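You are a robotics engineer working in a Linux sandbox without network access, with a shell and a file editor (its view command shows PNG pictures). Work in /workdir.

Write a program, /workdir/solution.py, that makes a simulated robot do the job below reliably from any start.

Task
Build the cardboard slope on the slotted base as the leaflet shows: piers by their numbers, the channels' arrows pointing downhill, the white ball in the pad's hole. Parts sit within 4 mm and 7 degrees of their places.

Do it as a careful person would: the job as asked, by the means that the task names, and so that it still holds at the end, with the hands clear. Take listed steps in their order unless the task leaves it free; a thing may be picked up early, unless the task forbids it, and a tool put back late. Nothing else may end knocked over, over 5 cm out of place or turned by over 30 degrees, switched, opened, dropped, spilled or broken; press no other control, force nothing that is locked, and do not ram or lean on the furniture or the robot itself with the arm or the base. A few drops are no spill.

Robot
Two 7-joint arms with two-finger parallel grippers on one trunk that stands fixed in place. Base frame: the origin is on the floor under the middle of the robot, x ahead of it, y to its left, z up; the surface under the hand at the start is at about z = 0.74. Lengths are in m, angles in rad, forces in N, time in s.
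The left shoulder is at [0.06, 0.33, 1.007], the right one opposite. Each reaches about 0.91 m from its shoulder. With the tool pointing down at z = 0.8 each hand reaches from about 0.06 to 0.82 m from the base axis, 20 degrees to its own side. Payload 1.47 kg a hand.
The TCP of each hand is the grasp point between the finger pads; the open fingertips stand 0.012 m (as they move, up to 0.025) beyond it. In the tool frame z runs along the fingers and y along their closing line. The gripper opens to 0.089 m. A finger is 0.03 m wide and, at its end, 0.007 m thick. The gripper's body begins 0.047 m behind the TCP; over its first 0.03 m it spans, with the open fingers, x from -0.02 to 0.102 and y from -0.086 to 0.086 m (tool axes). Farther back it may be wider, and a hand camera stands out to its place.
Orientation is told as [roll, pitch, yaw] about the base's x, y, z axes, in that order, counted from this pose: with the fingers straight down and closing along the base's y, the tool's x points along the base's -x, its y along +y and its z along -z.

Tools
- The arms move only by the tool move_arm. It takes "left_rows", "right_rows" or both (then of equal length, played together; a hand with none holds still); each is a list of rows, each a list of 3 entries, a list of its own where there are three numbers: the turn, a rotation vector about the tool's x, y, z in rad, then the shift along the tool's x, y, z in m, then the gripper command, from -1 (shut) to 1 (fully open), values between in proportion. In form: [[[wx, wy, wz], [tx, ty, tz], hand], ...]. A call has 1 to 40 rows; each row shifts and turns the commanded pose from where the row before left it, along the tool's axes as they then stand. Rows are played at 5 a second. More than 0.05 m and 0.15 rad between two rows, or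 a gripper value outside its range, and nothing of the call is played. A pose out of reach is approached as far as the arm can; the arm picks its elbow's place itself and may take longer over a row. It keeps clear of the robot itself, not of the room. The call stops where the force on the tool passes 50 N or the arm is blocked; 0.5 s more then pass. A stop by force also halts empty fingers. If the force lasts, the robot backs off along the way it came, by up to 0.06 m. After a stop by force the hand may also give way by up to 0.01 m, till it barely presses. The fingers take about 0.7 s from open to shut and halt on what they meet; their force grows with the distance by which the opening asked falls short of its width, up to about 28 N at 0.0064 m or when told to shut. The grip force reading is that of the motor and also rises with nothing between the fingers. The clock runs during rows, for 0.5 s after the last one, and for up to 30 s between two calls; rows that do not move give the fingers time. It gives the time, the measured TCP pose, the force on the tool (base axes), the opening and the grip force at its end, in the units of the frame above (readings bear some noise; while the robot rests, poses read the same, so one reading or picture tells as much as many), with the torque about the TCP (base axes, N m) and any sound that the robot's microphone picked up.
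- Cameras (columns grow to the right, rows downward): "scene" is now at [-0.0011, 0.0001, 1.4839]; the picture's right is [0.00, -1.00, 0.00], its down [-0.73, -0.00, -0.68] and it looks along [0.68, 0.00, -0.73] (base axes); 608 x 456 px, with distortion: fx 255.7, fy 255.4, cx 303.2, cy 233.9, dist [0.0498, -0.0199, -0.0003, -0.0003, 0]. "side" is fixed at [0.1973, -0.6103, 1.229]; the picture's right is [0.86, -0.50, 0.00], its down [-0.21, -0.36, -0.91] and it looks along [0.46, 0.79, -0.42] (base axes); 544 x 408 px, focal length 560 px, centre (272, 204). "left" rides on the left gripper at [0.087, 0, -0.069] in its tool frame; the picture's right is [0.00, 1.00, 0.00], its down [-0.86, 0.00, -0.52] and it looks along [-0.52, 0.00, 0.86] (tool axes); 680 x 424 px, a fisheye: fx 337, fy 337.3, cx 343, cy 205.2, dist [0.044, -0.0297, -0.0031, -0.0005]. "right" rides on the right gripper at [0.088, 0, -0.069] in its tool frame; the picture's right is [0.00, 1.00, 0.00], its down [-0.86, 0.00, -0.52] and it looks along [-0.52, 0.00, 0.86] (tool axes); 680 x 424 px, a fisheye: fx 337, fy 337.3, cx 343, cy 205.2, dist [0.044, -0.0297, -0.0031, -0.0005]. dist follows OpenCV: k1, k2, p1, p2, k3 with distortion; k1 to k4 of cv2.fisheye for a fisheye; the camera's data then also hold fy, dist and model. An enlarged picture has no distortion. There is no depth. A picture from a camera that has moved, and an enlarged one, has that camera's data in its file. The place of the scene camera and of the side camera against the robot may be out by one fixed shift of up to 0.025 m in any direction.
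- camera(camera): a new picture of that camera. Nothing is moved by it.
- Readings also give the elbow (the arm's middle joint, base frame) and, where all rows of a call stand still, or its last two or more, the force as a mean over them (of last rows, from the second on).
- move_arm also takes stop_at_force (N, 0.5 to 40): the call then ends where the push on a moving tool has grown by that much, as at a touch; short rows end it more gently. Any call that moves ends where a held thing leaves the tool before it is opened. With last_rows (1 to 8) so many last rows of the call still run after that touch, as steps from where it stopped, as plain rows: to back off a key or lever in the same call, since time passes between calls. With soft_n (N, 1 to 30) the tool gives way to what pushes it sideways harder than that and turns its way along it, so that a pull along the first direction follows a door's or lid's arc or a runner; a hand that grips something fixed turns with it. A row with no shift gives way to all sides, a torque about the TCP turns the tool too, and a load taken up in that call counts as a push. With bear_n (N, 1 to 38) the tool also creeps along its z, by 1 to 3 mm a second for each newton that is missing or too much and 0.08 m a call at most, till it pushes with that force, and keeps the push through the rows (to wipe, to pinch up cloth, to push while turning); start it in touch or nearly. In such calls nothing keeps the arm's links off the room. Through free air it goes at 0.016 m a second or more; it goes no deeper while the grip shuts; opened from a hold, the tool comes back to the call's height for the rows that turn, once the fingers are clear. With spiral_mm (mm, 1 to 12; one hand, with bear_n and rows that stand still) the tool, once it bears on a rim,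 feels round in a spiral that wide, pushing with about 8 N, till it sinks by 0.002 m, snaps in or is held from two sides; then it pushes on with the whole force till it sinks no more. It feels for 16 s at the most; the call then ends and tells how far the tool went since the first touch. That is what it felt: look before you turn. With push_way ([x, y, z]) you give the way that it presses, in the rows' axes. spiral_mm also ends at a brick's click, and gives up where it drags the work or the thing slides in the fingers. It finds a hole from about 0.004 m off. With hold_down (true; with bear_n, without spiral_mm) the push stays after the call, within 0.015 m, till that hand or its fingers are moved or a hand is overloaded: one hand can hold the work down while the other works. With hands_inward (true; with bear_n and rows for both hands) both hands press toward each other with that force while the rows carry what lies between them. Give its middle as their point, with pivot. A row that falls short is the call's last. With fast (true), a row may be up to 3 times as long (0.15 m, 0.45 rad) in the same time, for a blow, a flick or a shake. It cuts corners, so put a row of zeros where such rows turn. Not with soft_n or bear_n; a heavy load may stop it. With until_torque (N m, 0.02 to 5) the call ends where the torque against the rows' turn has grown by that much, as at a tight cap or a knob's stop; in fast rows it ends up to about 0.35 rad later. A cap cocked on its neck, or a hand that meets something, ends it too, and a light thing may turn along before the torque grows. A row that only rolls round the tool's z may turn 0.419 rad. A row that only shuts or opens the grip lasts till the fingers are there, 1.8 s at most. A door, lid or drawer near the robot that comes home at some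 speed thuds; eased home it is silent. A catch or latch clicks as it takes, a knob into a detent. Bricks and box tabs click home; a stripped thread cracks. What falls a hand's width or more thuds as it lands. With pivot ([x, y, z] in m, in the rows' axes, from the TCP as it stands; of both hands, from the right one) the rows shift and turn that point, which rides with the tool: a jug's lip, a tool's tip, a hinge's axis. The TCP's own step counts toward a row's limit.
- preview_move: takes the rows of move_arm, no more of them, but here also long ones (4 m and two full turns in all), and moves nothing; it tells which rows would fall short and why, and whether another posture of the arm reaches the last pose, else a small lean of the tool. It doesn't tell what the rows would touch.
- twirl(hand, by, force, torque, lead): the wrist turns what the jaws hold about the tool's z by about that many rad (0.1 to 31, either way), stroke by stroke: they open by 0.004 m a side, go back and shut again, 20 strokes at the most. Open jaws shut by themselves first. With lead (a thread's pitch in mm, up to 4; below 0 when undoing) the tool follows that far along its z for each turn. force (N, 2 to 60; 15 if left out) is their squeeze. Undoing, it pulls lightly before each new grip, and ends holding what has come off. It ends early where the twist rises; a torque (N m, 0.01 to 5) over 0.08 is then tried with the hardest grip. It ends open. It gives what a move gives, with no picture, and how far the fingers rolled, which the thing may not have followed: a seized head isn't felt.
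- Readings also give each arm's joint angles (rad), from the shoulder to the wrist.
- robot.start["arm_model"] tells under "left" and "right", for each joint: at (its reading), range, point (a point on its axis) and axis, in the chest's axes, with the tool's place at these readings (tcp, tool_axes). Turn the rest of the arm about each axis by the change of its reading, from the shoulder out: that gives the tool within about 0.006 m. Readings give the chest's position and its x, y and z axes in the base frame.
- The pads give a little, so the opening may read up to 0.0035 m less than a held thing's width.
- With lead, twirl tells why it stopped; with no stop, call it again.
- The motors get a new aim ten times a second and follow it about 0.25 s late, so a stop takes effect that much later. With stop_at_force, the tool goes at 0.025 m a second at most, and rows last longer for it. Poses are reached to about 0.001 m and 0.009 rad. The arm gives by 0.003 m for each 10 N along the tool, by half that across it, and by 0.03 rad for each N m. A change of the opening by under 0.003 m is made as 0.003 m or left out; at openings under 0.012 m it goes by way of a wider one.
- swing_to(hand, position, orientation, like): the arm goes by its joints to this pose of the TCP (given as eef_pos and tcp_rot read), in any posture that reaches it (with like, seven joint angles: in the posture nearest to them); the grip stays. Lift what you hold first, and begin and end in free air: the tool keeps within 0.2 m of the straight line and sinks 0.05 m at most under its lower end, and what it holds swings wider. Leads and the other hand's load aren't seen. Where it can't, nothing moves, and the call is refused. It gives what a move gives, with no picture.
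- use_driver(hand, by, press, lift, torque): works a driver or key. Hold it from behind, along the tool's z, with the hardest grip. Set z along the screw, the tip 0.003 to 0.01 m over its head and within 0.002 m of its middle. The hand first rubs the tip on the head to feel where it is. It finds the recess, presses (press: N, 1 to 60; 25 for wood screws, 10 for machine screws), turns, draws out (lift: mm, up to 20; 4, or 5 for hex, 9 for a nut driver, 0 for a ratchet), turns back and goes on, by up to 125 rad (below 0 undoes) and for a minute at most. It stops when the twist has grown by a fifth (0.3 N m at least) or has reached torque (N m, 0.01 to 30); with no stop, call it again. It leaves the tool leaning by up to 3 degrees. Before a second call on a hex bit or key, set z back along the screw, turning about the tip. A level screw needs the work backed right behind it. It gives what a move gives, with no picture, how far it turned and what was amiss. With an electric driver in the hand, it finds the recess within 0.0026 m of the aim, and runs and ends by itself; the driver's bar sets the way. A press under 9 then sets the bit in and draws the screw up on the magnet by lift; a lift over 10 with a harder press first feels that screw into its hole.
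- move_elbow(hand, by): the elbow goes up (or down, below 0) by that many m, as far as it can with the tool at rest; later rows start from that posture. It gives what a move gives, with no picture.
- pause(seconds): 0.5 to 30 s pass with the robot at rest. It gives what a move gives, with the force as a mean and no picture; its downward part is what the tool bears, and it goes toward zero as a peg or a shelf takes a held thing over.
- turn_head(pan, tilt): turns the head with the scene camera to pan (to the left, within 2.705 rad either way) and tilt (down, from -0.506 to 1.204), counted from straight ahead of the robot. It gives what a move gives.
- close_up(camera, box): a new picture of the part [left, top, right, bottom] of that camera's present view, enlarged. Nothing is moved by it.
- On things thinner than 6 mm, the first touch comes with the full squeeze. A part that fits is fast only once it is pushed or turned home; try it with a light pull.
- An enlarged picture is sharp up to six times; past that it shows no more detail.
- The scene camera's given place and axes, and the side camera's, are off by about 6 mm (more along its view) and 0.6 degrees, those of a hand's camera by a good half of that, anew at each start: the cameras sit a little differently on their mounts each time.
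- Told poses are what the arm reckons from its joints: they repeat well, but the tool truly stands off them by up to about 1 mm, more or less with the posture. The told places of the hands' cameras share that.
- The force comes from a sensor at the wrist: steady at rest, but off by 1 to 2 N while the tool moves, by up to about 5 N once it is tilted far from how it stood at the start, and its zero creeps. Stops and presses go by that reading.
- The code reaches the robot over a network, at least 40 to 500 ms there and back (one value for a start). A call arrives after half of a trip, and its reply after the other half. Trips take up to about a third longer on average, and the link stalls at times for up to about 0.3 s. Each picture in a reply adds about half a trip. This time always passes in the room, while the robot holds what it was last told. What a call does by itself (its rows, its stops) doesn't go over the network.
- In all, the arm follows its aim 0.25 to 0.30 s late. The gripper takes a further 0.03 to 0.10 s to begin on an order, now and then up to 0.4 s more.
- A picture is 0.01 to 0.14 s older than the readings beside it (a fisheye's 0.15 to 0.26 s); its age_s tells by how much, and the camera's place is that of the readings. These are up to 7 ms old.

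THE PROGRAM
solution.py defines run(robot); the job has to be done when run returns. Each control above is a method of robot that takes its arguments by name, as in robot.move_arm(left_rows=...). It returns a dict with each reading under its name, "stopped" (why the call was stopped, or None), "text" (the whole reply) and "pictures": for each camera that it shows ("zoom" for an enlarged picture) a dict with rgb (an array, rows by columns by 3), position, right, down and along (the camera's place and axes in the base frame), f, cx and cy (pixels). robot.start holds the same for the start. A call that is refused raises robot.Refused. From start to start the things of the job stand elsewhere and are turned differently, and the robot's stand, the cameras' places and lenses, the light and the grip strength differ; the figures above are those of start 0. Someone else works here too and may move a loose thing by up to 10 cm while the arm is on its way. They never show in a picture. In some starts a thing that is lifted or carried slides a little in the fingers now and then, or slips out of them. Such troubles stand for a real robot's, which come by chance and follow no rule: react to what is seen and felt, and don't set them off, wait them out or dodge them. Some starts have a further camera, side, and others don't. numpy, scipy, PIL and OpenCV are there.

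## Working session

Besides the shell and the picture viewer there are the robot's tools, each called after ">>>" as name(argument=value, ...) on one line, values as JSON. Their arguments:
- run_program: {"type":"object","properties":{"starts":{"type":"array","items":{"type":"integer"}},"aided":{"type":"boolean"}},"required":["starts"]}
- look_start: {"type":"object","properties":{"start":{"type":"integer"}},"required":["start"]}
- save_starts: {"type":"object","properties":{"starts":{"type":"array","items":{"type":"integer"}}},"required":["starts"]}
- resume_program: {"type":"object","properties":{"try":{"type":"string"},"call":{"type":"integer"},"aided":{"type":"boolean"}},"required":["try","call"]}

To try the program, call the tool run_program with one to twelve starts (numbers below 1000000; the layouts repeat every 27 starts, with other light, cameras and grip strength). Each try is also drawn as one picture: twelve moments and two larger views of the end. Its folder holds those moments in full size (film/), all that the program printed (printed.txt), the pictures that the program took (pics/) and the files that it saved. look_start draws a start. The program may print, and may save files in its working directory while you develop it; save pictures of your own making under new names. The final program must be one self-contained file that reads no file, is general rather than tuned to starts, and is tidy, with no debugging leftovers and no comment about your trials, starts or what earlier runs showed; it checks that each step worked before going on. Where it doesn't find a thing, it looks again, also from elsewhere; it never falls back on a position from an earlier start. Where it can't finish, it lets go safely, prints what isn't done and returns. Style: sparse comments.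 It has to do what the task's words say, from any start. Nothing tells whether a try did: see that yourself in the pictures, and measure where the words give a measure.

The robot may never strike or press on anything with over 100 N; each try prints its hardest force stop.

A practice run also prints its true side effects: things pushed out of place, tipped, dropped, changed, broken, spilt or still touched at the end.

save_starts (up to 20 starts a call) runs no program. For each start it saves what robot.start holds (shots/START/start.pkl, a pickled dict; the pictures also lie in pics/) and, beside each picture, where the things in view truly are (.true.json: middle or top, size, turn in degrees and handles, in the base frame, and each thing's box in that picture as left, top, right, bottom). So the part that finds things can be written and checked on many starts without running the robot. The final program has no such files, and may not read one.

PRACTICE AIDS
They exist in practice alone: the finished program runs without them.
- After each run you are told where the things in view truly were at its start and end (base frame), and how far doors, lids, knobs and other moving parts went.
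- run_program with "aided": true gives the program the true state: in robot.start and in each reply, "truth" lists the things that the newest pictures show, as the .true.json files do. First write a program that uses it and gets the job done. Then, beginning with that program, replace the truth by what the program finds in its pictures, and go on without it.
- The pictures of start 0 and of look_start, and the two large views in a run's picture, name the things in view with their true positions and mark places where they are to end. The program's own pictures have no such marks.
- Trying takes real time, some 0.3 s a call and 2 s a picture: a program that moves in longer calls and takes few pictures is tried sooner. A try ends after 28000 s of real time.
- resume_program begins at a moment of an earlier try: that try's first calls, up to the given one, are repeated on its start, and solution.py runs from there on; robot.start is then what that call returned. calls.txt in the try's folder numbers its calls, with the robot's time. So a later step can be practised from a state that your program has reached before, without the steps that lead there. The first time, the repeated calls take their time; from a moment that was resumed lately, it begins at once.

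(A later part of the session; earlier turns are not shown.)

```bash
cd /workdir && cat src/a_geom.py src/b_shapes.py src/e_arm.py
```

```text
"""Builds the cardboard slope in the leaflet's order: piers, pad, backstop, channels, ball."""
import collections
import contextlib
import functools
import itertools

import cv2
import numpy as np
from scipy.spatial.transform import Rotation

MM = 0.001
DEG = np.pi / 180
TABLE = 0.74
UP = np.array([0.0, 0.0, 1.0])
POINTING_DOWN = np.diag([-1.0, 1.0, -1.0])
HANDS = ("left", "right")


def rot(vector):
    return Rotation.from_rotvec(vector).as_matrix()


def rotvec(matrix):
    return Rotation.from_matrix(matrix).as_rotvec()


def pose(place=(0, 0, 0), axes=None):
    out = np.eye(4)
    out[:3, 3] = place
    if axes is not None:
        out[:3, :3] = axes
    return out


def flat(x, y, yaw=0.0, z=TABLE):
    return pose((x, y, z), rot(UP * yaw))


def inverse(frame):
    return pose(-frame[:3, :3].T @ frame[:3, 3], frame[:3, :3].T)


def carry(frame, points):
    return np.asarray(points) @ frame[:3, :3].T + frame[:3, 3]


def nudged(frame, step):
    return frame @ pose(step[:3], rot(step[3:]))


def shifted(frame, by):
    return pose(by) @ frame


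def difference(a, b):
    """The step, in a's axes, that leads from a to b."""
    between = inverse(a) @ b
    return np.r_[between[:3, 3], rotvec(between[:3, :3])]


def unit(vectors):
    return vectors / (np.linalg.norm(vectors, axis=-1, keepdims=True) + 1e-12)


def yaw_of(frame):
    return np.arctan2(frame[1, 0], frame[0, 0])


def play(shift, turn):
    """Bounds for a step, from mm and degrees."""
    return np.r_[np.broadcast_to(shift, 3) * MM, np.broadcast_to(turn, 3) * DEG]


def signed(*values):
    return [sign * value for value in values for sign in (1, -1)[:1 + bool(value)]]


def box(x, y, z):
    """A box from three ranges in mm; a single number stands for a range about zero."""
    return np.array([(-r, r) if np.isscalar(r) else sorted(r) for r in (x, y, z)], float).T * MM


def box_distance(points, boxes):
    beyond = np.maximum(boxes[:, 0] - points[..., None, :], points[..., None, :] - boxes[:, 1])
    return (np.linalg.norm(np.maximum(beyond, 0), axis=-1) + np.minimum(beyond.max(-1), 0)).min(-1)


def lowest(frame, boxes):
    return frame[2, 3] + (boxes * frame[2, :3]).min(1).sum(1).min()


def first_hit(origin, points, boxes):
    """Where the rays from origin through the points enter the boxes: 1 is at the point."""
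    ways = (points - origin)[:, None, :] + 1e-12
    low, high = (boxes[:, 0] - origin) / ways, (boxes[:, 1] - origin) / ways
    enter, leave = np.minimum(low, high).max(-1), np.maximum(low, high).min(-1)
    return np.where((enter < leave) & (enter > 0), enter, np.inf).min(-1)


def surface_points(boxes, spacing):
    points = []
    for low, high in boxes:
        ticks = [np.linspace(a, b, int(np.ceil((b - a) / spacing)) + 1) for a, b in zip(low, high)]
        grid = np.stack(np.meshgrid(*ticks), -1).reshape(-1, 3)
        points.append(grid[(np.isclose(grid, low) | np.isclose(grid, high)).any(1)])
    points = np.concatenate(points)
    return points[box_distance(points, boxes) > -0.5 * MM]


LIGHT, RED, YELLOW, BROWN, BEVEL, EITHER = range(6)


def stroke(a, b, darker, facing=UP, tone=LIGHT, spacing=3.0):
    """Samples of an edge from a to b (mm), as rows of place, tangent, darker side, tone, face normal."""
    a, b = np.array(a, float), np.array(b, float)
    count = max(1, round(np.linalg.norm(b - a) / spacing) - 1)
    along = (np.arange(count) + 1.0) / (count + 1)
    return [np.r_[(a + t * (b - a)) * MM, unit(b - a), darker, tone, facing] for t in along]


def polygon(corners, z, spacing=3.0):
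    """The edges of a level figure that is dark inside if its corners run clockwise."""
    corners = np.c_[np.reshape(corners, (-1, 2)), np.full(np.size(corners) // 2, z)]
    return [row for a, b in zip(corners, np.roll(corners, -1, 0))
            for row in stroke(a, b, np.cross(unit(b - a), UP), spacing=spacing)]


def ring(inner, outer, z):
    angles = np.arange(24) * 15 * DEG
    circle = np.c_[np.cos(angles), np.sin(angles)] / np.cos(7.5 * DEG)
    return polygon(circle * inner, z) + polygon(circle[::-1] * outer, z)


class Shape:
    """A part as boxes, with the edges that a camera can find on it."""

    def __init__(self, boxes, tone=None, marks=(), radius=None, folds=1):
        self.boxes = np.array(boxes)
        self.turns = np.array([pose(axes=rot(UP * 2 * np.pi * k / folds)) for k in range(folds)])
        self.tone, self.radius = tone, radius
        self.marks = np.array(marks).reshape(-1, 13)
        self.rim = self._rim() if tone is not None else np.zeros((0, 12))
        self.low, self.high = self.boxes[:, 0].min(0), self.boxes[:, 1].max(0)
        self.middle = (self.low + self.high) / 2
        self.corners = np.array([list(itertools.product(*b.T)) for b in self.boxes])
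        self.points = surface_points(self.boxes, 8 * MM if len(self.boxes) > 20 else 4 * MM)
        self.enough = 20 if radius else max(25, len(self.edges(UP)) * 3 // 10)

    def _rim(self):
        rows, eye = [], np.eye(3)
        for corners, axis in itertools.product(self.boxes, range(3)):
            i, j = (axis + 1) % 3, (axis + 2) % 3
            length = corners[1, axis] - corners[0, axis]
            count = max(2, int(length / (2.5 * MM)))
            for a, b, k in itertools.product((0, 1), (0, 1), range(count)):
                point = np.zeros(3)
                point[[i, j]] = corners[a, i], corners[b, j]
                point[axis] = corners[0, axis] + length * (k + 1) / (count + 1)
                rows.append(np.r_[point, eye[axis], eye[i] * (2 * a - 1), eye[j] * (2 * b - 1)])
        rows = np.array(rows)
        for a, b in ((1, 1), (1, -1), (-1, 1)):
            beside = rows[:, :3] + 0.1 * MM * (a * rows[:, 6:9] + b * rows[:, 9:12])
            rows = rows[box_distance(beside, self.boxes) > 0]
        return rows

    def edges(self, eye):
        """Edge samples seen from eye (own axes): place, tangent, the side where the tone falls, tone."""
        if self.radius:
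            sight = unit(eye)
            first = unit(np.cross(sight, (0.3, 0.5, 0.8)))
            angles = np.arange(48)[:, None] * 7.5 * DEG
            out = np.cos(angles) * first + np.sin(angles) * np.cross(sight, first)
            sine = self.radius / np.linalg.norm(eye)
            points = self.radius * (out * np.sqrt(1 - sine ** 2) + sight * sine)
            return np.c_[points, np.cross(sight, out), out, np.full(48, EITHER)][out[:, 2] > -0.06]
        marks = self.marks[(unit(eye - self.marks[:, :3]) * self.marks[:, 10:]).sum(1) > 0.2, :10]
        sight = eye - self.rim[:, :3]
        rim = self.rim[((sight * self.rim[:, 6:9]).sum(1) > 0) != ((sight * self.rim[:, 9:12]).sum(1) > 0)]
        outline = np.c_[rim[:, :6], rim[:, 6:9] + rim[:, 9:12], np.full(len(rim), self.tone or 0)]
        outside = outline[:, :3] + 1.5 * MM * across(outline, eye)
        rows = np.r_[marks, outline[np.isinf(first_hit(eye, outside, self.boxes))]]
        return rows[first_hit(eye, rows[:, :3], self.boxes) > 0.997]


def across(rows, eye):
    """For each edge sample, the way to its darker side, square to the line of sight."""
    ways = unit(np.cross(rows[:, 3:6], rows[:, :3] - eye))
    return ways * np.sign((ways * rows[:, 6:9]).sum(1))[:, None]


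# Measures of the kit in mm. The base's x runs downhill, a channel's along its arrows.
DECK, SLOT_FLOOR, NOTCH, BALL_RADIUS = 18.0, 6.0, 10.0, 9.5
SLOTS = {"pier 1": -170.0, "pier 2": -60.0, "pier 3": -10.0, "pier 4": 100.0, "backstop": 185.3}
HEIGHTS = {"pier 1": 104.0, "pier 2": 88.0, "pier 3": 61.0, "pier 4": 45.0, "backstop": 60.0}
HOLDER_SLOTS = [pose((x * MM, 0, SLOT_FLOOR * MM)) for x in (-80, -40, 0, 40, 80)]
PIERS_UNDER = {"upper channel": ("pier 1", "pier 2"), "lower channel": ("pier 3", "pier 4")}
PAD_AT = 148.0
DIGITS = (
    (-162.3, -23.4, -162.3, -21, -158.2, -21, -158.2, -9.5, -162.2, -11.7, -162.3, -9.3, -158.2, -6.6,
     -154.9, -6.6, -154.9, -20.9, -151.1, -21, -151.1, -23.4),
    (-52.3, -23.4, -52.3, -21.2, -51.5, -19.4, -45.6, -13.7, -44.3, -11.5, -44.7, -9.6, -46.3, -8.8, -48.2, -9.3,
     -49.3, -11.2, -52, -11.1, -51.6, -8.7, -48.8, -6.6, -45.5, -6.4, -43.2, -7, -41.1, -9.8, -41.4, -13,
     -48.6, -20.7, -40.9, -20.7, -40.9, -23.3),
    (2.5, -23.5, -0.8, -22, -2.3, -19, 0.7, -18.6, 2.9, -21, 5.8, -20.4, 6.4, -17.6, 4.8, -16.2, 2, -16, 2, -13.8,
     5.1, -13, 5.9, -10.4, 3.8, -8.7, 0.9, -11, -1.9, -10.8, 0, -7, 5.1, -6.3, 9, -8.8, 8.8, -12.7, 5.9, -14.8,
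     9.1, -16.5, 9.6, -19.5, 7.6, -22.8),
    (87.7, -23.4, 87.6, -19.9, 80, -19.9, 80, -17.5, 87, -6.6, 90.7, -6.6, 90.7, -17.4, 93.1, -17.5, 93.1, -19.8,
     90.7, -19.9, 90.7, -23.4))
ARROW = np.array([(-25, -1.2), (-25, 1.2), (18, 1.2), (10, 6), (11, 8), (25.5, 1), (25.5, -1), (11, -8), (10, -6),
                  (18, -1.2)])
BARBS = np.array([(x + 11.5 + t * 6, side * (6.5 - t * 3), 9) for x in (-38, 38) for side in (-1, 1)
                  for t in (0, 0.5, 1)]) * MM


def base_shape():
    boxes = [box(200, 36, (0, DECK)), box(226, 13, (0, 8))]
    marks = polygon((-200, -36.1, 200, -36.1, 200, 36.1, -200, 36.1), DECK, 6.0)
    for side in (-1, 1):
        boxes += [box((PAD_AT + 26 * side, PAD_AT + 29.2 * side), 29.2, (DECK, DECK + 5)),
                  box((PAD_AT - 26, PAD_AT + 26), (26 * side, 29.2 * side), (DECK, DECK + 5))]
        for x in SLOTS.values():
            marks += stroke((x + 3.8 * side, -27, DECK), (x + 3.8 * side, 27, DECK), (-side, 0, 0), tone=BEVEL)
            marks += stroke((x - 3, 26.75 * side, DECK), (x + 3, 26.75 * side, DECK), (0, -side, 0), spacing=2.0)
    return Shape(boxes, marks=marks + [row for digit in DIGITS for row in polygon(digit, DECK, 2.0)])


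def card_shape(height, notch):
    ears = [box(3, (side * 17, side * 26), (height - notch, height)) for side in (-1, 1) if notch]
    return Shape([box(3, 26, (0, height - notch))] + ears, RED, folds=2)


def leaflet_shape():
    """A tent of two boards, as a stack of steps; its front foot lies along x and it rises toward y."""
    facing = unit(np.array([0, -265, 96.5]))
    steps = [box(210, (96.5 * z / 265, 193 - 96.5 * z / 265), (z - 12, z)) for z in range(10, 265, 10)]
    marks = stroke((-210, 0, 0.5), (210, 0, 0.5), (0, -1, 0), facing, spacing=8.0)
    for side in (-1, 1):
        marks += stroke((210 * side, 0, 0), (210 * side, 29, 80), (side, 0, 0), facing, spacing=8.0)
    return Shape(steps, marks=marks)


BASE, LEAFLET = base_shape(), leaflet_shape()
HOLDER = Shape([box(100, 36, (0, DECK))], YELLOW, folds=2)
CARDS = {name: card_shape(height, NOTCH * (name != "backstop")) for name, height in HEIGHTS.items()}
CHANNEL = Shape([box(85, 15, (6, 9)), box(85, (12, 15), (9, 19)), box(85, (-15, -12), (9, 19)),
                 box((60.5, 69.5), 13, (0, 6)), box((-69.5, -60.5), 13, (0, 6))],
                RED, polygon(ARROW - (38, 0), 9) + polygon(ARROW + (38, 0), 9))
PAD = Shape([box(25, 25, (0, 16))], RED, ring(10.8, 12.5, 16) + ring(18.9, 20.5, 16), folds=4)
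BALL = Shape([box(7.5, 7.5, 7.5)], radius=BALL_RADIUS * MM)


def fingertip(opening):
    """How far the fingertips stand beyond the TCP."""
    return np.interp(opening, [0, 0.015, 0.03, 0.05, 0.07, 0.089], [24.6, 25.1, 24.7, 22.6, 18.7, 12.3]) * MM


@functools.lru_cache(maxsize=256)
def gripper_boxes(opening):
    tip, half = fingertip(opening) / MM, opening / 2 / MM
    knuckle = np.interp(opening, [0, 0.022, 0.045, 0.089], [52, 60, 69, 86])
    boxes = []
    for side in (-1, 1):
        boxes += [box(13, (side * half, side * (half + 7)), (tip - 42, tip)),
                  box(16, (side * half, side * (half + 7)), (tip - 42, tip - 3)),
                  box(10, (side * half, side * (half + 14)), (tip - 42, tip - 9)),
                  box(15, (side * max(half - 8, 0), side * (half + 17)), (-47, tip - 42)),
                  box(8, (side * half, side * (half + 32)), (-47, tip - 52)),
                  box(8, (side * half, side * knuckle), (-85, tip - 60))]
    return np.array(boxes + [box((-22, 33), 54, (-110, -46)), box((-55, -22), 16, (-120, -72)),
                             box(46, 46, (-260, -110)), box((72, 105), 14, (-90, -56))])


class Thing:
    """A shape at a pose, on its own or riding on a carrier. If it isn't known, the pose is where it was last."""

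    def __init__(self, name, shape, own, carrier=None):
        self.name, self.shape, self.own, self.carrier = name, shape, own, carrier
        self.fit, self.known = 0.0, False

    @property
    def frame(self):
        return self.own if self.carrier is None else self.carrier.frame @ self.own

    @frame.setter
    def frame(self, frame):
        self.own = frame if self.carrier is None else inverse(self.carrier.frame) @ frame

    @property
    def middle(self):
        return carry(self.frame, self.shape.middle)

    @property
    def level(self):
        """Whether it lies on the table with one of its axes upright."""
        return np.abs(self.frame[2, :3]).max() > 0.9995 and lowest(self.frame, self.shape.boxes) < TABLE + 2.5 * MM

    @property
    def lies_flat(self):
        return self.name in CARDS and self.level and self.middle[2] < TABLE + 6 * MM

    def at(self, own, carrier=None):
        return Thing(self.name, self.shape, own, carrier)

    def put(self, spot, known=True):
        self.own, self.carrier, self.known = spot.own, spot.carrier, known
        if self.shape is BALL:
            self.frame = pose(self.middle)

    def offset(self, spot):
        """The step from the spot's middle to the thing's, by the nearest of the poses that look the same."""
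        middle = pose(self.shape.middle)
        steps = [difference(spot.frame @ middle, self.frame @ turn @ middle) for turn in self.shape.turns]
        return min(steps, key=lambda step: np.linalg.norm(step[3:])) * np.repeat((1, self.shape is not BALL), 3)

    def is_at(self, spot, shift=3, turn=4):
        return bool(np.all(np.abs(self.offset(spot)) < play(shift, turn)))

    def distance(self, points):
        return box_distance(carry(inverse(self.frame), points), self.shape.boxes)

    def hits(self, eye, points):
        back = inverse(self.frame)
        return first_hit(carry(back, eye), carry(back, points), self.shape.boxes)


class Setback(Exception):
    """A step didn't work out, so the part is tried again."""


class Stuck(Exception):
    """The job can't be finished."""


def attitude(yaw, lean=(0, 0)):
    """Tool axes: fingers down, turned by yaw, then leant by a level rotation vector."""
    return rot((*lean, 0)) @ rot(UP * yaw) @ POINTING_DOWN


def yaw_and_lean(axes):
    lean = unit(np.cross(-UP, axes[:, 2])) * np.arccos(np.clip(-axes[2, 2], -1, 1))
    return yaw_of(rot(-lean) @ axes @ POINTING_DOWN), lean[:2]


SHOULDERS = {"left": np.array([0.06, 0.33, 1.007]), "right": np.array([0.06, -0.33, 1.007])}
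WIDEST, LET_GO = 0.089, 0.01
LONGEST_STRETCH = 0.628


def azimuth(hand, point):
    return np.arctan2(point[1] - SHOULDERS[hand][1], point[0] - SHOULDERS[hand][0])


def arm_line(hand, frames):
    """The way from the shoulder to the tool's axis at the wrist, along the tool's x, y and z."""
    x, y, z = np.einsum("...ji,...j->i...", frames[..., :3, :3], frames[..., :3, 3] - SHOULDERS[hand])
    return x, y, z - 0.247


def stretch(hand, frames):
    """How far the wrist joint is from the shoulder."""
    x, y, z = arm_line(hand, frames)
    return np.hypot(np.hypot(x, y) - 0.076, z)


def wrist_turn(hand, frames):
    """How far the wrist is turned from the middle of its range, with the elbow up; it rises with the tool's yaw."""
    x, y, _ = arm_line(hand, frames)
    return np.arctan2(y, x)


def path(hand, start, goal, shift, turn):
    """Poses from start to goal, in steps of at most shift and turn, the way round that the wrist can go."""
    (yaw, lean), (goal_yaw, goal_lean) = yaw_and_lean(start[:3, :3]), yaw_and_lean(goal[:3, :3])
    swing = (goal_yaw - yaw + np.pi) % (2 * np.pi) - np.pi
    side = 1 if hand == "left" else -1
    turns = [(side * wrist_turn(hand, frame) + np.pi + 0.3) % (2 * np.pi) for frame in (start, goal)]
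    swing += 2 * np.pi * np.round((side * (turns[1] - turns[0]) - swing) / (2 * np.pi))
    way = goal[:3, 3] - start[:3, 3]
    count = int(np.ceil(max(np.linalg.norm(way) / shift, (abs(swing) + np.linalg.norm(goal_lean - lean)) / turn, 1)))
    return [pose(start[:3, 3] + t * way, attitude(yaw + t * swing, lean + t * (goal_lean - lean)))
            for t in np.arange(1, count + 1) / count]


def within_reach(hand, frame):
    """The pose, drawn toward the shoulder if the arm would be at full stretch."""
    excess = max(stretch(hand, frame) - LONGEST_STRETCH - 0.006, 0)
    return shifted(frame, 1.05 * excess * unit((SHOULDERS[hand] + 0.247 * frame[:3, 2] - frame[:3, 3]) * (1, 1, 0)))


def way_out(frame):
    """The steepest way up that keeps both fingers beside what is between them, per metre of rise."""
    way = UP - frame[:3, 1] * frame[2, 1]
    return way / way[2]


def nearest_on(frames, point):
    """The pose along a line of poses that is nearest to the point, and the row that it lies in."""
    poses = [nudged(a, t * difference(a, b)) for a, b in zip(frames, frames[1:]) for t in np.linspace(0, 1, 11)]
    index = np.argmin([np.linalg.norm(frame[:3, 3] - point) for frame in poses])
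    return poses[index], index // 11


class Arm:
    """One arm with its gripper and camera. The frame is where its tool is, the aim where it was told to be."""

    def __init__(self, rig, hand):
        self.rig, self.hand = rig, hand
        self.side = 1 if hand == "left" else -1
        self.aim, self.opening, self.part = self.frame, WIDEST, None
        self.lens = Lens()
        self.sight = View(rig.readings["pictures"][hand], self.lens)
        self.mount = inverse(self.frame) @ self.sight.told

    def reading(self, name):
        return np.array(self.rig.readings[f"{self.hand}_{name}"])

    @property
    def frame(self):
        axes = Rotation.from_euler("xyz", self.reading("tcp_rot")).as_matrix() @ POINTING_DOWN
        return pose(self.reading("eef_pos"), axes)

    @property
    def width(self):
        return float(self.reading("grip_width"))

    @property
    def grips_something(self):
        return self.width > self.opening + 1.2 * MM and self.reading("grasp_force") > 3

    def load(self):
        """The gripper and what it holds, each as a pose in the tool's axes with its boxes."""
        held = [(self.part.own, self.part.shape.boxes)] if self.part else []
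        return [(np.eye(4), gripper_boxes(max(self.width, self.opening)))] + held

    def rows(self, frames):
        grip = float(np.clip(2 * self.opening / WIDEST - 1, -1, 1))
        steps = [difference(a, b) for a, b in zip(frames, frames[1:])]
        return [[step[3:].tolist(), step[:3].tolist(), grip] for step in steps]

    def move(self, *goals, shift=0.03, turn=0.13, **options):
        """Goes through the goals; returns why it was stopped on the way, or None."""
        route = [self.aim]
        for goal in goals:
            route += path(self.hand, route[-1], goal, shift, turn)
        for first in range(0, len(route) - 1, 40):
            frames = [self.aim] + route[first + 1:first + 41]
            stopped = self.rig.call("move_arm", **{self.hand + "_rows": self.rows(frames)}, **options)["stopped"]
            reached, row = nearest_on(frames, self.frame[:3, 3])
            self.aim = reached if stopped else frames[-1]
            miss = np.abs(difference(self.aim, self.frame))
            if np.any(miss > play(2.5, 1.5)) or "bear_n" in options or "measured one" in (stopped or ""):
                self.aim = self.frame
            if self.part and not self.grips_something:
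                part, self.part = self.part, None
                part.put(part.at(frames[max(row - 4, 0)] @ part.own), known=False)
                raise Setback(f"the {part.name} slipped from the fingers")
            if stopped:
                return stopped
            if np.any(miss > play(15, 5)) and "bear_n" not in options:
                raise Setback(f"the {self.hand} arm fell short")
        return None

    def go(self, *goals, **options):
        stopped = self.move(*goals, **options)
        if stopped:
            raise Setback(f"the {self.hand} arm was stopped: {stopped}")

    def step(self, by, **options):
        return self.move(shifted(self.aim, by), **options)

    def settle(self, goal, point):
        """Corrects the aim, in free air, till that point of the tool is where the goal has it."""
        if np.abs(difference(self.frame, goal)[3:]).max() > 0.6 * DEG:
            self.move(goal @ inverse(self.frame) @ self.aim, shift=0.01)
        for _ in range(3):
            miss = (carry(goal, point) - carry(self.frame, point)) / MM
            if np.all(np.abs(miss) < (0.65, 0.65, 1.5)):
                break
            self.step(np.round(miss - 0.1 * np.sign(miss)) * MM, shift=0.01)

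    def grip(self, opening):
        self.opening = max(opening, 0)
        self.move(self.aim)

    def release(self, spot, known=True):
        self.part.put(spot, known)
        self.part = None
        self.grip(self.width + LET_GO)
        self.back_off()

    def back_off(self):
        self.step(way_out(self.aim) * 0.035, shift=0.007)

    def swing(self, frame, last_joint):
        """Goes by its joints to the pose, with the elbow up; if that is refused, it goes there in a line."""
        like = [float(angle) for angle in (-self.side * azimuth(self.hand, frame[:3, 3]), 0.2, 0, 1.7, 0, 1.3, last_joint)]
        angles = Rotation.from_matrix(frame[:3, :3] @ POINTING_DOWN).as_euler("xyz")
        try:
            self.rig.call("swing_to", hand=self.hand, position=frame[:3, 3].tolist(), orientation=angles.tolist(), like=like)
            self.aim = self.frame
        except Setback:
            log("NOTE swing refused")  #DBG
            self.go(frame)

    def look(self, point=None, radius=None):
        """The camera's whole picture, or an enlarged one of so much about a point."""
        if radius is None:
            reply = self.rig.robot.camera(camera=self.hand)
        else:
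            self.sight.told = self.frame @ self.mount
            half = np.clip(self.sight.focal[0] * np.arctan2(radius, np.linalg.norm(point - self.sight.eye)), 55, 200)
            middle = np.clip(self.sight.project(point), half, self.sight.size - half)
            frame = [int(edge) for edge in np.r_[middle - half, middle + half]]
            reply = self.rig.robot.close_up(camera=self.hand, box=frame)
        picture = reply["pictures"][self.hand if radius is None else "zoom"]
        view = View(picture, self.lens, [(arm.frame, gripper_boxes(arm.width)) for arm in self.rig.arms])
        keep_view(self.hand, picture, view, reply)  #DBG
        return view


class Rig:
    def __init__(self, robot):
        self.robot, self.readings = robot, robot.start
        self.readings = prepare(robot) or self.readings  #DBG
        self.arms = [Arm(self, hand) for hand in HANDS]

    def call(self, control, **arguments):
        try:
            self.readings = getattr(self.robot, control)(**arguments)
        except self.robot.Refused as refusal:
            raise Setback(f"{control} was refused: {refusal}") from refusal
        log_call(self, control, arguments)  #DBG
        return self.readings
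```

```bash
cd /workdir && cat src/f_plan.py src/g_scene.py src/d_dbg.py
```

```text
# A grip's tool is its pose in the part's axes.
Grip = collections.namedtuple("Grip", "cost tool width opening")
Plan = collections.namedtuple("Plan", "cost hand grip goal")
ALL_ROUND = range(-165, 195, 15)


def leaning(yaw, pitch, roll=0):
    """Tool axes that lean by roll across the closing line, and by pitch about it (degrees)."""
    return attitude(yaw * DEG) @ rot((roll * DEG, 0, 0)) @ rot((0, pitch * DEG, 0))


def pinch(cost, point, angles, beyond, width, margin):
    """The grip whose fingertips end so far beyond the point; lengths in mm."""
    tool = pose(np.array(point) * MM, leaning(*angles)) @ pose(UP * (beyond * MM - fingertip(width * MM)))
    return Grip(cost, tool, width * MM, (width + 2 * margin) * MM)


def dip(pitch, roll=0, width=0):
    """How far the lowest corner of the leaning fingertips lies under their middle, in mm."""
    return 13.5 * np.sin(abs(pitch) * DEG) + (width / 2 + 9) * np.sin(abs(roll) * DEG)


def card_grips(card):
    """By the faces, best over the top; and, for a card that has fallen over, by the sides."""
    top = card.boxes[0, 1, 2] / MM
    for yaw, pitch, depth in itertools.product((90, -90), signed(0, 10, 20, 28, 35, 45), (30, 24, 18, 13)):
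        yield pinch(abs(pitch) / 8 + (30 - depth) / 6, (0, 0, top - depth / 2), (yaw, pitch), depth / 2, 6, 7)
    for yaw, pitch, y, z in itertools.product((90, -90), ALL_ROUND, signed(0, 17), (top - 10, top / 2, 9)):
        yield pinch(10 + abs(pitch) / 20, (0, y, z), (yaw, pitch), 7, 6, 6)
    for yaw, pitch, z in itertools.product((0, 180), range(-170, 190, 10), (top - 10, top / 2, 12)):
        yield pinch(16, (0, 0, z), (yaw, pitch), 8, 52, 5)
        if 35 < abs(pitch) < 145:
            over = -np.sign(leaning(yaw, pitch)[0, 2]) * (dip(abs(pitch) - 90) - 2)
            for extra, margin in ((0, 5), (2, 2.5)):
                yield pinch(18 + extra, (over, 0, z), (yaw, pitch), 0, 52, margin)


def channel_grips(channel):
    """Across both walls, also with the hand rolled away from what stands beside it; or by one wall.

    A channel that has fallen over is taken between floor and wall tops, from underneath, or by a cleat."""
    for yaw, pitch, along in itertools.product((0, 180), signed(0, 8, 16, 24), signed(0, 15, 30, 50)):
        cost = abs(pitch) / 5 + (along / 22) ** 2
        for extra, low, margin in ((0, 5, 6), (1, 5, 3), (2, 9.5, 3), (4, 9.5, 1.5)):
            yield pinch(cost + extra, (along, 0, max(low, 3 + dip(pitch))), (yaw, pitch), 0, 30, margin)
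        for roll in signed(10, 18):
            yield pinch(cost + 20 + abs(roll) / 4, (along, 0, 2 + dip(pitch, roll, 33)), (yaw, pitch, roll), 0, 31.5, 4)
        for side in (-1, 1):
            yield pinch(cost + 30, (along, 13.5 * side, 11 + dip(pitch)), (yaw, pitch), 0, 3, 4)
            yield pinch(cost + 10, (along, 0, 12.5), (yaw, pitch, 90 * side), -4, 13, 4)
        yield pinch(cost + 10, (along, 0, 16 - dip(pitch)), (yaw, pitch, 180), 0, 30, 4)
    for yaw, pitch, along in itertools.product((90, -90), ALL_ROUND, signed(65)):
        if abs(pitch) >= 90:
            yield pinch(30, (along, 0, 5.5 - dip(pitch)), (yaw, pitch), 0, 9, 4)


def pad_grips(pad):
    for yaw, (extra, margin) in itertools.product(range(0, 360, 90), ((0, 6), (1, 3))):
        for pitch in signed(0, 10, 20):
            yield pinch(abs(pitch) / 3 + extra, (0, 0, 7 + dip(pitch)), (yaw, pitch), 0, 50, margin)
        for pitch in ALL_ROUND:
            height = 8 + (dip(pitch) - 5) * (1 if abs(pitch) < 90 else -1)
            yield pinch(20 + dip(pitch) / 2 + extra, (0, 0, height), (yaw, pitch), 0, 50, margin)


def ball_grips(ball):
    """With a leaning hand, the ball sits toward the fingertips' lower corner; beside a wall, toward their side."""
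    for yaw, pitch, (extra, beyond, margin) in itertools.product(range(0, 360, 10), signed(0, 12, 22, 32, 42, 52, 60),
                                                                 ((0, 5, 7), (1.5, 5, 3), (8, 3, 2.5))):
        excess = dip(pitch) + beyond * np.cos(pitch * DEG) - (BALL_RADIUS - 1.5)
        for aside in [excess / np.sin(pitch * DEG) if excess > 0 else 0] + signed(9) * (pitch == 0):
            point = leaning(yaw, pitch)[:, 0] * aside
            cost = abs(pitch) / 8 + abs(aside) / (5 if pitch else 1) + extra
            yield pinch(cost, point, (yaw, pitch), beyond, 2 * BALL_RADIUS, margin)


def presses(card):
    """Shut fingertips on the middle of a card that lies flat, as grips of no width."""
    place = card.middle + UP * (3 * MM + fingertip(0))
    return [Grip(0, inverse(card.frame) @ pose(place, attitude(yaw * DEG)), 0, 0) for yaw in range(0, 360, 30)]


@functools.lru_cache(maxsize=None)
def grips(shape):
    """The grips on a shape that leave it clear of the knuckles."""
    maker = {CHANNEL: channel_grips, PAD: pad_grips, BALL: ball_grips}.get(shape, card_grips)
    return [grip for grip in maker(shape) if shape is BALL
            or box_distance(carry(inverse(grip.tool), shape.points[::3]), gripper_boxes(grip.width + 2 * MM)).min() > -MM]


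def seat(name):
    """Where a part belongs, in the base's axes."""
    if name in SLOTS:
        return pose((SLOTS[name] * MM, 0, SLOT_FLOOR * MM))
    if name == "pad":
        return pose((PAD_AT * MM, 0, DECK * MM))
    if name == "ball":
        return pose((PAD_AT * MM, 0, (DECK + 16 + 6.9) * MM))
    high, low = (np.array([SLOTS[pier] + 3, 0, SLOT_FLOOR + HEIGHTS[pier] - NOTCH]) * MM for pier in PIERS_UNDER[name])
    slope = rot((0, np.arctan2(high[2] - low[2], low[0] - high[0]), 0))
    return pose((high + low) / 2, slope) @ pose((-2.5 * MM, 0, -6 * MM))


def like_turns(shape, holds):
    """For each hold, the turns that the part may have at its goal; a ball's leave the tool nearly upright."""
    if shape is not BALL:
        return np.repeat(shape.turns[:, None], len(holds), 1)
    backs = np.array([pose(axes=hold[:3, :3].T) for hold in holds])
    return np.array([pose(axes=leaning(yaw, pitch)) @ backs for pitch in signed(0, 10) for yaw in (0, 180)])


def posture_cost(hand, frames):
    """Grows as the arm nears the end of its reach or of its wrist's turn, and as the tool leans."""
    length, spare, upright = stretch(hand, frames), np.pi - np.abs(wrist_turn(hand, frames)), -frames[..., 2, 2]
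    wrist = frames[..., :3, 3] - 0.247 * frames[..., :3, 2]
    barred = (length > LONGEST_STRETCH) | (length < 0.27) | (spare < 0.32) | (upright < 0.49) | (wrist[..., 1] > 0.45)
    cost = (np.maximum(length - 0.595, 0) / 0.012) ** 2 + 3 * np.maximum(0.7 - spare, 0) + 4 * (1 - upright)
    return np.where(barred, np.inf, cost)


class Obstacles:
    """Things and clutter as clouds of points, to tell how near a gripper or a part comes to them."""

    def __init__(self, things, clutter):
        clouds = [carry(thing.frame, thing.shape.points) for thing in things]
        clouds.append(np.concatenate([clutter * (1, 1, 0) + UP * (TABLE + z * MM) for z in (4, 12, 20)]))
        self.owners = np.repeat(np.arange(len(clouds)), [len(cloud) for cloud in clouds])
        self.points = np.concatenate(clouds).astype(np.float32)
        self.count, self.known = len(clouds), {}

    def gaps(self, frame, boxes, far=0.03):
        """The distances, up to far, from the boxes at this frame to each obstacle."""
        local = carry(inverse(frame).astype(np.float32), self.points)
        near = ((local > boxes[:, 0].min(0) - far) & (local < boxes[:, 1].max(0) + far)).all(1)
        gaps = np.full(self.count, far)
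        np.minimum.at(gaps, self.owners[near], box_distance(local[near], boxes.astype(np.float32)))
        return gaps

    def crowding(self, frame, opening):
        """The cost of having the gripper there. It may brush what is beside it only as a last resort."""
        key = (*np.round(frame, 4).flat, opening)
        if lowest(frame, gripper_boxes(opening)) < TABLE + 0.6 * MM:
            return np.inf
            gaps = self.gaps(frame, gripper_boxes(opening), 0.008) / MM
            costs = np.maximum(6 - gaps, 0) ** 2 / 8 + (gaps < 0.6) * (60 - 10 * gaps)
            self.known[key] = np.inf if gaps.min() < -4 else costs.sum()


def lowered(frame, shape):
    return shifted(frame, UP * (TABLE - lowest(frame, shape.boxes)))


def tipped(stages):
    """Stages on the table for a part that the hand can't turn all the way; let go there, it falls into place."""
    goals = {}
    for spot in [spot for spot in stages if spot.carrier is None][:12]:
        for axis, angle in itertools.product(np.flatnonzero(np.abs(spot.frame[2, :3]) < 0.5), signed(50, 65, 90)):
            middle = pose(spot.shape.middle)
            frame = spot.frame @ middle @ pose(axes=rot(np.eye(3)[axis] * angle * DEG)) @ inverse(middle)
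            goals[spot.at(lowered(frame, spot.shape))] = stages[spot] + (angle / 20) ** 2
    return goals


def slides(card, obstacles):
    """Where a card that lies flat can be slid to; the more room it has there, the less that costs."""
    goals = {}
    for angle in range(0, 360, 30):
        frames = [shifted(card.frame, rot(UP * angle * DEG)[:, 0] * way) for way in np.linspace(0.01, 0.05, 5)]
        rooms = [obstacles.gaps(frame, card.shape.boxes).min() for frame in frames]
        if min(rooms) > 0:
            goals[card.at(frames[-1])] = 90 - rooms[-1] / MM
    return goals


def cost_of(plan):
    return plan.cost if plan else np.inf


def best_plan(part, goals, obstacles, failed=(), limit=np.inf, choice=None):
    """The cheapest hand and grip that take the part to one of the goals, which come with costs of their own."""
    if not goals:
        return None
    choice, spots = choice or grips(part.shape), list(goals)
    holds = np.array([grip.tool for grip in choice])
    starts, turns = part.frame @ holds, like_turns(part.shape, holds)
    ends = np.array([spot.frame @ turns @ holds for spot in spots]).reshape(-1, *turns.shape)
    costs = np.array([posture_cost(hand, starts) + posture_cost(hand, ends)
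                      + 0.2 * np.abs(wrist_turn(hand, ends) - wrist_turn(hand, starts)) for hand in HANDS])
    costs += np.array([grip.cost for grip in choice]) + np.array(list(goals.values()))[:, None, None]
    for hand, tool in failed:
        costs[HANDS.index(hand)] += 10 * (np.abs(starts - tool).max((1, 2)) < 0.12)
    best, at_start = Plan(limit, None, None, None), {}
    for h, s, t, g in zip(*np.unravel_index(costs.argsort(None), costs.shape)):
        cost, grip = costs[h, s, t, g], choice[g]
        if cost >= best.cost:
            break
        if g not in at_start:
            at_start[g] = obstacles.crowding(starts[g], grip.opening)
        if cost + at_start[g] < best.cost:
            cost += at_start[g] + obstacles.crowding(ends[s, t, g], grip.width + LET_GO)
            if cost < best.cost:
                best = Plan(cost, HANDS[h], grip, spots[s].at(spots[s].own @ turns[t, g], spots[s].carrier))
    return best if best.hand else None


PIERS = ("pier 1", "pier 2", "pier 3", "pier 4")
ORDER = (*PIERS, "pad", "backstop", "lower channel", "upper channel", "ball")
SHAPES = {"base": BASE, "holder": HOLDER, "leaflet 1": LEAFLET, "leaflet 2": LEAFLET, "pad": PAD,
          "lower channel": CHANNEL, "upper channel": CHANNEL, "ball": BALL, **CARDS}
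# By shape: the yaws and the area to search, and the fit that a wide picture has to give.
SEARCHES = {BASE: ((-130, -49, 1.5), np.array([(0.42, -0.25), (0.78, 0.3)]), 0.6),
            LEAFLET: ((-110, -69, 1.5), np.array([(0.65, -0.8), (1.0, 0.3)]), 0.55),
            HOLDER: ((-180, 0, 3), BENCH, 0.45), PAD: ((0, 90, 6), BENCH, 0.33), CHANNEL: ((0, 180, 3), BENCH, 0.3)}


class Scene:
    """What is known of the table: the things by name, and the clutter that is none of them."""

    def __init__(self):
        self.things = {name: Thing(name, shape, flat(*BENCH.mean(0))) for name, shape in SHAPES.items()}
        self.clutter = np.zeros((0, 3))

    def __getitem__(self, name):
        return self.things[name]

    def others(self, *things):
        return [thing for thing in self.things.values()
                if thing not in things and thing.known and getattr(thing.carrier, "known", True)]

    def riders(self, carrier):
        return [thing for thing in self.things.values() if thing.known and thing.carrier is carrier]

    def obstacles(self, *things):
        return Obstacles(self.others(*things), self.clutter)

    def seat(self, part):
        return part.at(seat(part.name), self["base"])

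    def slots(self, part):
        return [part.at(slot, self["holder"]) for slot in HOLDER_SLOTS if part.name in CARDS and self["holder"].known]

    def missing(self):
        """The parts that are yet to be built in, in the leaflet's order."""
        if GIVEN_UP: return [self[name] for name in ORDER if self[name] not in self.riders(self["base"]) and name not in GIVEN_UP]  #DBG
        return [self[name] for name in ORDER if self[name] not in self.riders(self["base"])]

    def seek(self, thing, view):
        """Poses for the thing, upright on the table, but for those where its twin is known to be."""
        others = self.others(thing)
        if thing.shape is BALL:
            return [ball for ball in search_ball(view, others) if ball.fit > 0.43]
        if thing.shape not in SEARCHES:
            return []
        yaws, area, needed = SEARCHES[thing.shape]
        twins = [other for other in others if other.shape is thing.shape]
        return [found for found in search(view, thing, yaws, area, others) if found.fit > needed
                and all(twin.distance(found.middle) > 0.005 for twin in twins)
                and all(np.linalg.norm(twin.middle - found.middle) > 0.3 for twin in twins if twin.shape is LEAFLET)]

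    def rest(self, part):
        """Takes a part that was found nearly in a slot, in its seat or flat on the table to be just there."""
        for spot in [self.seat(part)] + self.slots(part):
            if part.is_at(spot, 5 if part.shape is BALL else 3):
                part.put(spot)
                return
        axes, middle = part.frame[:3, :3], part.middle
        upright = np.abs(axes[2]).argmax()
        tilt = np.cross(axes[:, upright] * np.sign(axes[2, upright]), UP)
        height = TABLE + (part.shape.high - part.shape.middle)[upright]
        if part.shape is not BALL and np.linalg.norm(tilt) < 4 * DEG and middle[2] < height + 3 * MM:
            part.frame = pose((*middle[:2], height), rot(tilt) @ axes) @ pose(-part.shape.middle)

    def clearings(self, part, obstacles):
        """Poses for the part on the table beside the base, those with the most room first."""
        lying = pose(axes=rot((0, 90 * DEG * (part.name in CARDS), 0))) @ pose(-part.shape.middle)
        places = carry(self["base"].frame, list(itertools.product((-0.2, -0.1, 0, 0.1, 0.2), (-0.11, 0.11), (0,))))
        frames = [lowered(flat(x, y, yaw * DEG) @ lying, part.shape) for x, y, _ in places for yaw in range(0, 360, 45)]
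        rooms = [obstacles.gaps(frame, part.shape.boxes, 0.05).min() - 0.02 * abs(frame[1, 3]) for frame in frames]
        return [part.at(frames[k]) for k in np.argsort(rooms)[::-1][:32] if rooms[k] > 0.008]

    def topmost(self, part):
        """The part itself, or else one that lies over it and has to go first."""
        lifted = np.concatenate([carry(shifted(part.frame, UP * rise), part.shape.points) for rise in (0.01, 0.02)])
        for other in self.others(part):
            if other.name in ORDER and other.middle[2] > part.middle[2] and other.distance(lifted).min() < -MM:
                return part if part.shape is BALL else self.topmost(other)
        return part

    def plan(self, part, failed, aside=False):
        """The next transfer of a part: to its seat, or to a spot from which it is easier to take there."""
        obstacles, seated = self.obstacles(part), {self.seat(part): 0}
        plan = None if aside else best_plan(part, seated, obstacles, failed)
        if cost_of(plan) < 36:
            return plan
        free = [slot for slot in self.slots(part) if obstacles.gaps(shifted(slot.frame, UP * 0.02), part.shape.boxes).min() > 0.004]
        onward = {spot: best_plan(spot, seated, obstacles, limit=36) for spot in free + self.clearings(part, obstacles)}
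        stages = {spot: 15 + second.cost for spot, second in onward.items() if second}
        plan = best_plan(part, stages, obstacles, failed, cost_of(plan)) or plan
        if cost_of(plan) > 60 and part.shape is not BALL:
            plan = best_plan(part, tipped(stages), obstacles, failed, cost_of(plan)) or plan
        if part.lies_flat:
            plan = best_plan(part, slides(part, obstacles), obstacles, failed, cost_of(plan), presses(part)) or plan
        return plan

    def next_plan(self, failed):
        """The next transfer in the leaflet's present step. A pier that is hard to take waits for the other piers."""
        plans = []
        for wanted in [part for part in self.missing() if part.name in PIERS] or self.missing()[:1]:
            part = self.topmost(wanted)
            plans.append(self.plan(part, failed[part], aside=part is not wanted))
            if cost_of(plans[-1]) < 100:
                break
        return min(plans, key=cost_of)

    def name_channels(self):
        """Swaps the two loose channels if each is then handier for its place."""
        pair = self["lower channel"], self["upper channel"]

        def cost(channel, part):
            obstacles = self.obstacles(channel, *pair[:part is pair[1]], part)
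            return min(cost_of(best_plan(channel, {self.seat(part): 0}, obstacles)), 100)

        if sum(map(cost, pair[::-1], pair)) < sum(map(cost, pair, pair)):
            pair[0].own, pair[1].own = pair[1].own, pair[0].own


import pickle, time
np.set_printoptions(precision=2, suppress=True, linewidth=220)
_LOG = []
_COUNT = [0, 0]
_TRUTH = [None]
_TILTS = {}


def log(*a):
    if not _LOG:
        _LOG.append(open("log.txt", "w"))
    print(*a, file=_LOG[0], flush=True)


def fmt(frame):
    return "%s %s" % (np.round(frame[:3, 3] * 1000, 1), np.round(Rotation.from_matrix(frame[:3, :3]).as_euler("xyz") / DEG, 1))


def fmd(d):
    return "%s %s" % (np.round(d[:3] * 1000, 1), np.round(d[3:] / DEG, 1))


def keep_view(hand, picture, view, reply):
    _COUNT[0] += 1
    _COUNT[1] += 1
    view.number = _COUNT[0]
    _TRUTH[0] = reply.get("truth")
    for t in _TRUTH[0] or []:
        if t["name"] in ("card pier", "card backstop") and t.get("tilt", 0) < 8:
            key = round(t["size"][2] * 1000)
            if abs(_TILTS.get(key, 0) - t.get("tilt", 0)) >= 2:
                log("NOTE tilt", key, t["tilt"], "%.0f %.0f %.0f" % tuple(np.array(t["centre"]) * 1000))
                _TILTS[key] = t["tilt"]
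    ok, png = cv2.imencode(".png", np.ascontiguousarray(picture["rgb"]))
    pickle.dump((hand, {**picture, "rgb": png}, view.lens.frame, view.lens.gains, view.screens), open("v%03d.pkl" % view.number, "wb"))
    log("    #%d view" % _COUNT[1], view.number, hand)


def keep_state(tag, views, things, part=None, point=None):
    things = list(things) + [part] * (part is not None and part not in things)
    pickle.dump((tag, [v.number for v in views], [(t.name, t.frame, getattr(t.carrier, "name", getattr(t.carrier, "hand", None))) for t in things]), open("s%03d.pkl" % views[0].number, "wb"))
    if tag in ("fallen", "outlook"):
        pickle.dump((part.name, point, _TRUTH[0], [v.frame for v in views]), open("%s%03d.pkl" % (tag[0], views[0].number), "wb"))


def versus(thing, full=False):
    word = {"pi": "pier", "ba": "backstop", "lo": "channel", "up": "channel", "pa": "pad", "ho": "holder"}[thing.name[:2]] if thing.name not in ("ball", "base") else {"ball": "white ball", "base": "base"}[thing.name]
    rows = [t for t in _TRUTH[0] or [] if word in t["name"] and "centre" in t and ("holder" in t["name"]) == (word == "holder")]
    if thing.name in CARDS:
        rows = [t for t in rows if abs(max(t["size"]) * 1000 - max(HEIGHTS[thing.name], 52)) < 0.5]
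    if not rows:
        return ""
    t = min(rows, key=lambda t: np.linalg.norm(thing.middle - t["centre"]))
    return "vs truth %s" % np.round((thing.middle - t["centre"]) * 1000, 1) + (" %s" % {k: v for k, v in t.items() if k in ("centre", "yaw", "tilt", "foot_top_z")} if full else "")


DROPS = []
GIVEN_UP = []
SEED = 2


RESUME = None


def prepare(robot):
    if RESUME:
        out = dict(robot.pause(seconds=0.5))
        out["pictures"] = {hand: robot.camera(camera=hand)["pictures"][hand] for hand in HANDS}
        return out


def resume(builder):
    if not RESUME:
        return False
    import base64
    key = tuple(np.round(builder.left.frame[:2, 3], 2)) + tuple(np.round(builder.right.frame[:2, 3], 2))
    states = pickle.loads(base64.b64decode(RESUME))
    name, things, lost, lenses, bases, clutter, given_up, _ = min(states, key=lambda s: np.abs(np.array(s[-1]) - key).sum())
    log("NOTE resume", name)
    S = builder.scene
    for a, f, c in things:
        S[a].put(S[a].at(f))
    for a, f, c in things:
        if c in S.things:
            S[a].put(S[a].at(inverse(S[c].frame) @ f, S[c]))
    S[lost[0]].put(S[lost[0]].at(lost[1]), False)
    for arm in builder.rig.arms:
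        arm.lens.frame, arm.lens.gains = lenses[arm.hand]
        builder.bases[arm] = bases[arm.hand]
    S.clutter = clutter
    GIVEN_UP.extend(given_up)
    return True


def maybe_drop(builder, arm, goal):
    part = arm.part
    if part.name in DROPS:
        DROPS.remove(part.name)
        r = np.random.default_rng(int(abs(builder.rig.robot.start["left_eef_pos"][1]) * 1e5) * 20 + len(DROPS) + 1000003 * SEED)
        way = [arm.aim, builder.raised(arm, arm.aim), builder.raised(arm, goal), goal]
        steps = [f for a, b in zip(way, way[1:]) for f in path(arm.hand, a, b, 0.03, 0.13)]
        k = int(r.random() * (len(steps) - 1))
        arm.go(*steps[:k + 1], shift=0.031, turn=0.131)
        log("NOTE test drop", part.name, k, len(steps))
        arm.opening = arm.width + 4 * MM
        arm.go(*steps[k + 1:k + 6], shift=0.031, turn=0.131)


def log_call(rig, control, arguments):
    r = rig.readings
    _COUNT[1] += 1
    for arm in rig.arms:
        if arguments.get("hand") == arm.hand or arm.hand + "_rows" in arguments:
            y, l = yaw_and_lean(arm.frame[:3, :3])
            opts = {k: v for k, v in arguments.items() if "rows" not in k and k not in ("hand", "position", "orientation", "like")}
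            log("    #%d %.0fs %s %s y%.1f l%s w%.1f/%.0f F%s e%.2f J%s %s %s" % (_COUNT[1], r["time"], arm.hand[0], np.round(arm.frame[:3, 3] * 1000, 1), y / DEG, np.round(l / DEG, 1),
                arm.width * 1000, arm.reading("grasp_force"), np.round(arm.reading("ft_force"), 1), arm.reading("elbow")[1], np.round(arm.reading("joint angles"), 1), opts or "", (r["stopped"] or "")[:60]))
            for line in r["text"].splitlines():
                if any(w in line.lower() for w in ("sound", "thud", "short", "click", "since the first", "left the")):
                    log("      TEXT", line[:250])
```

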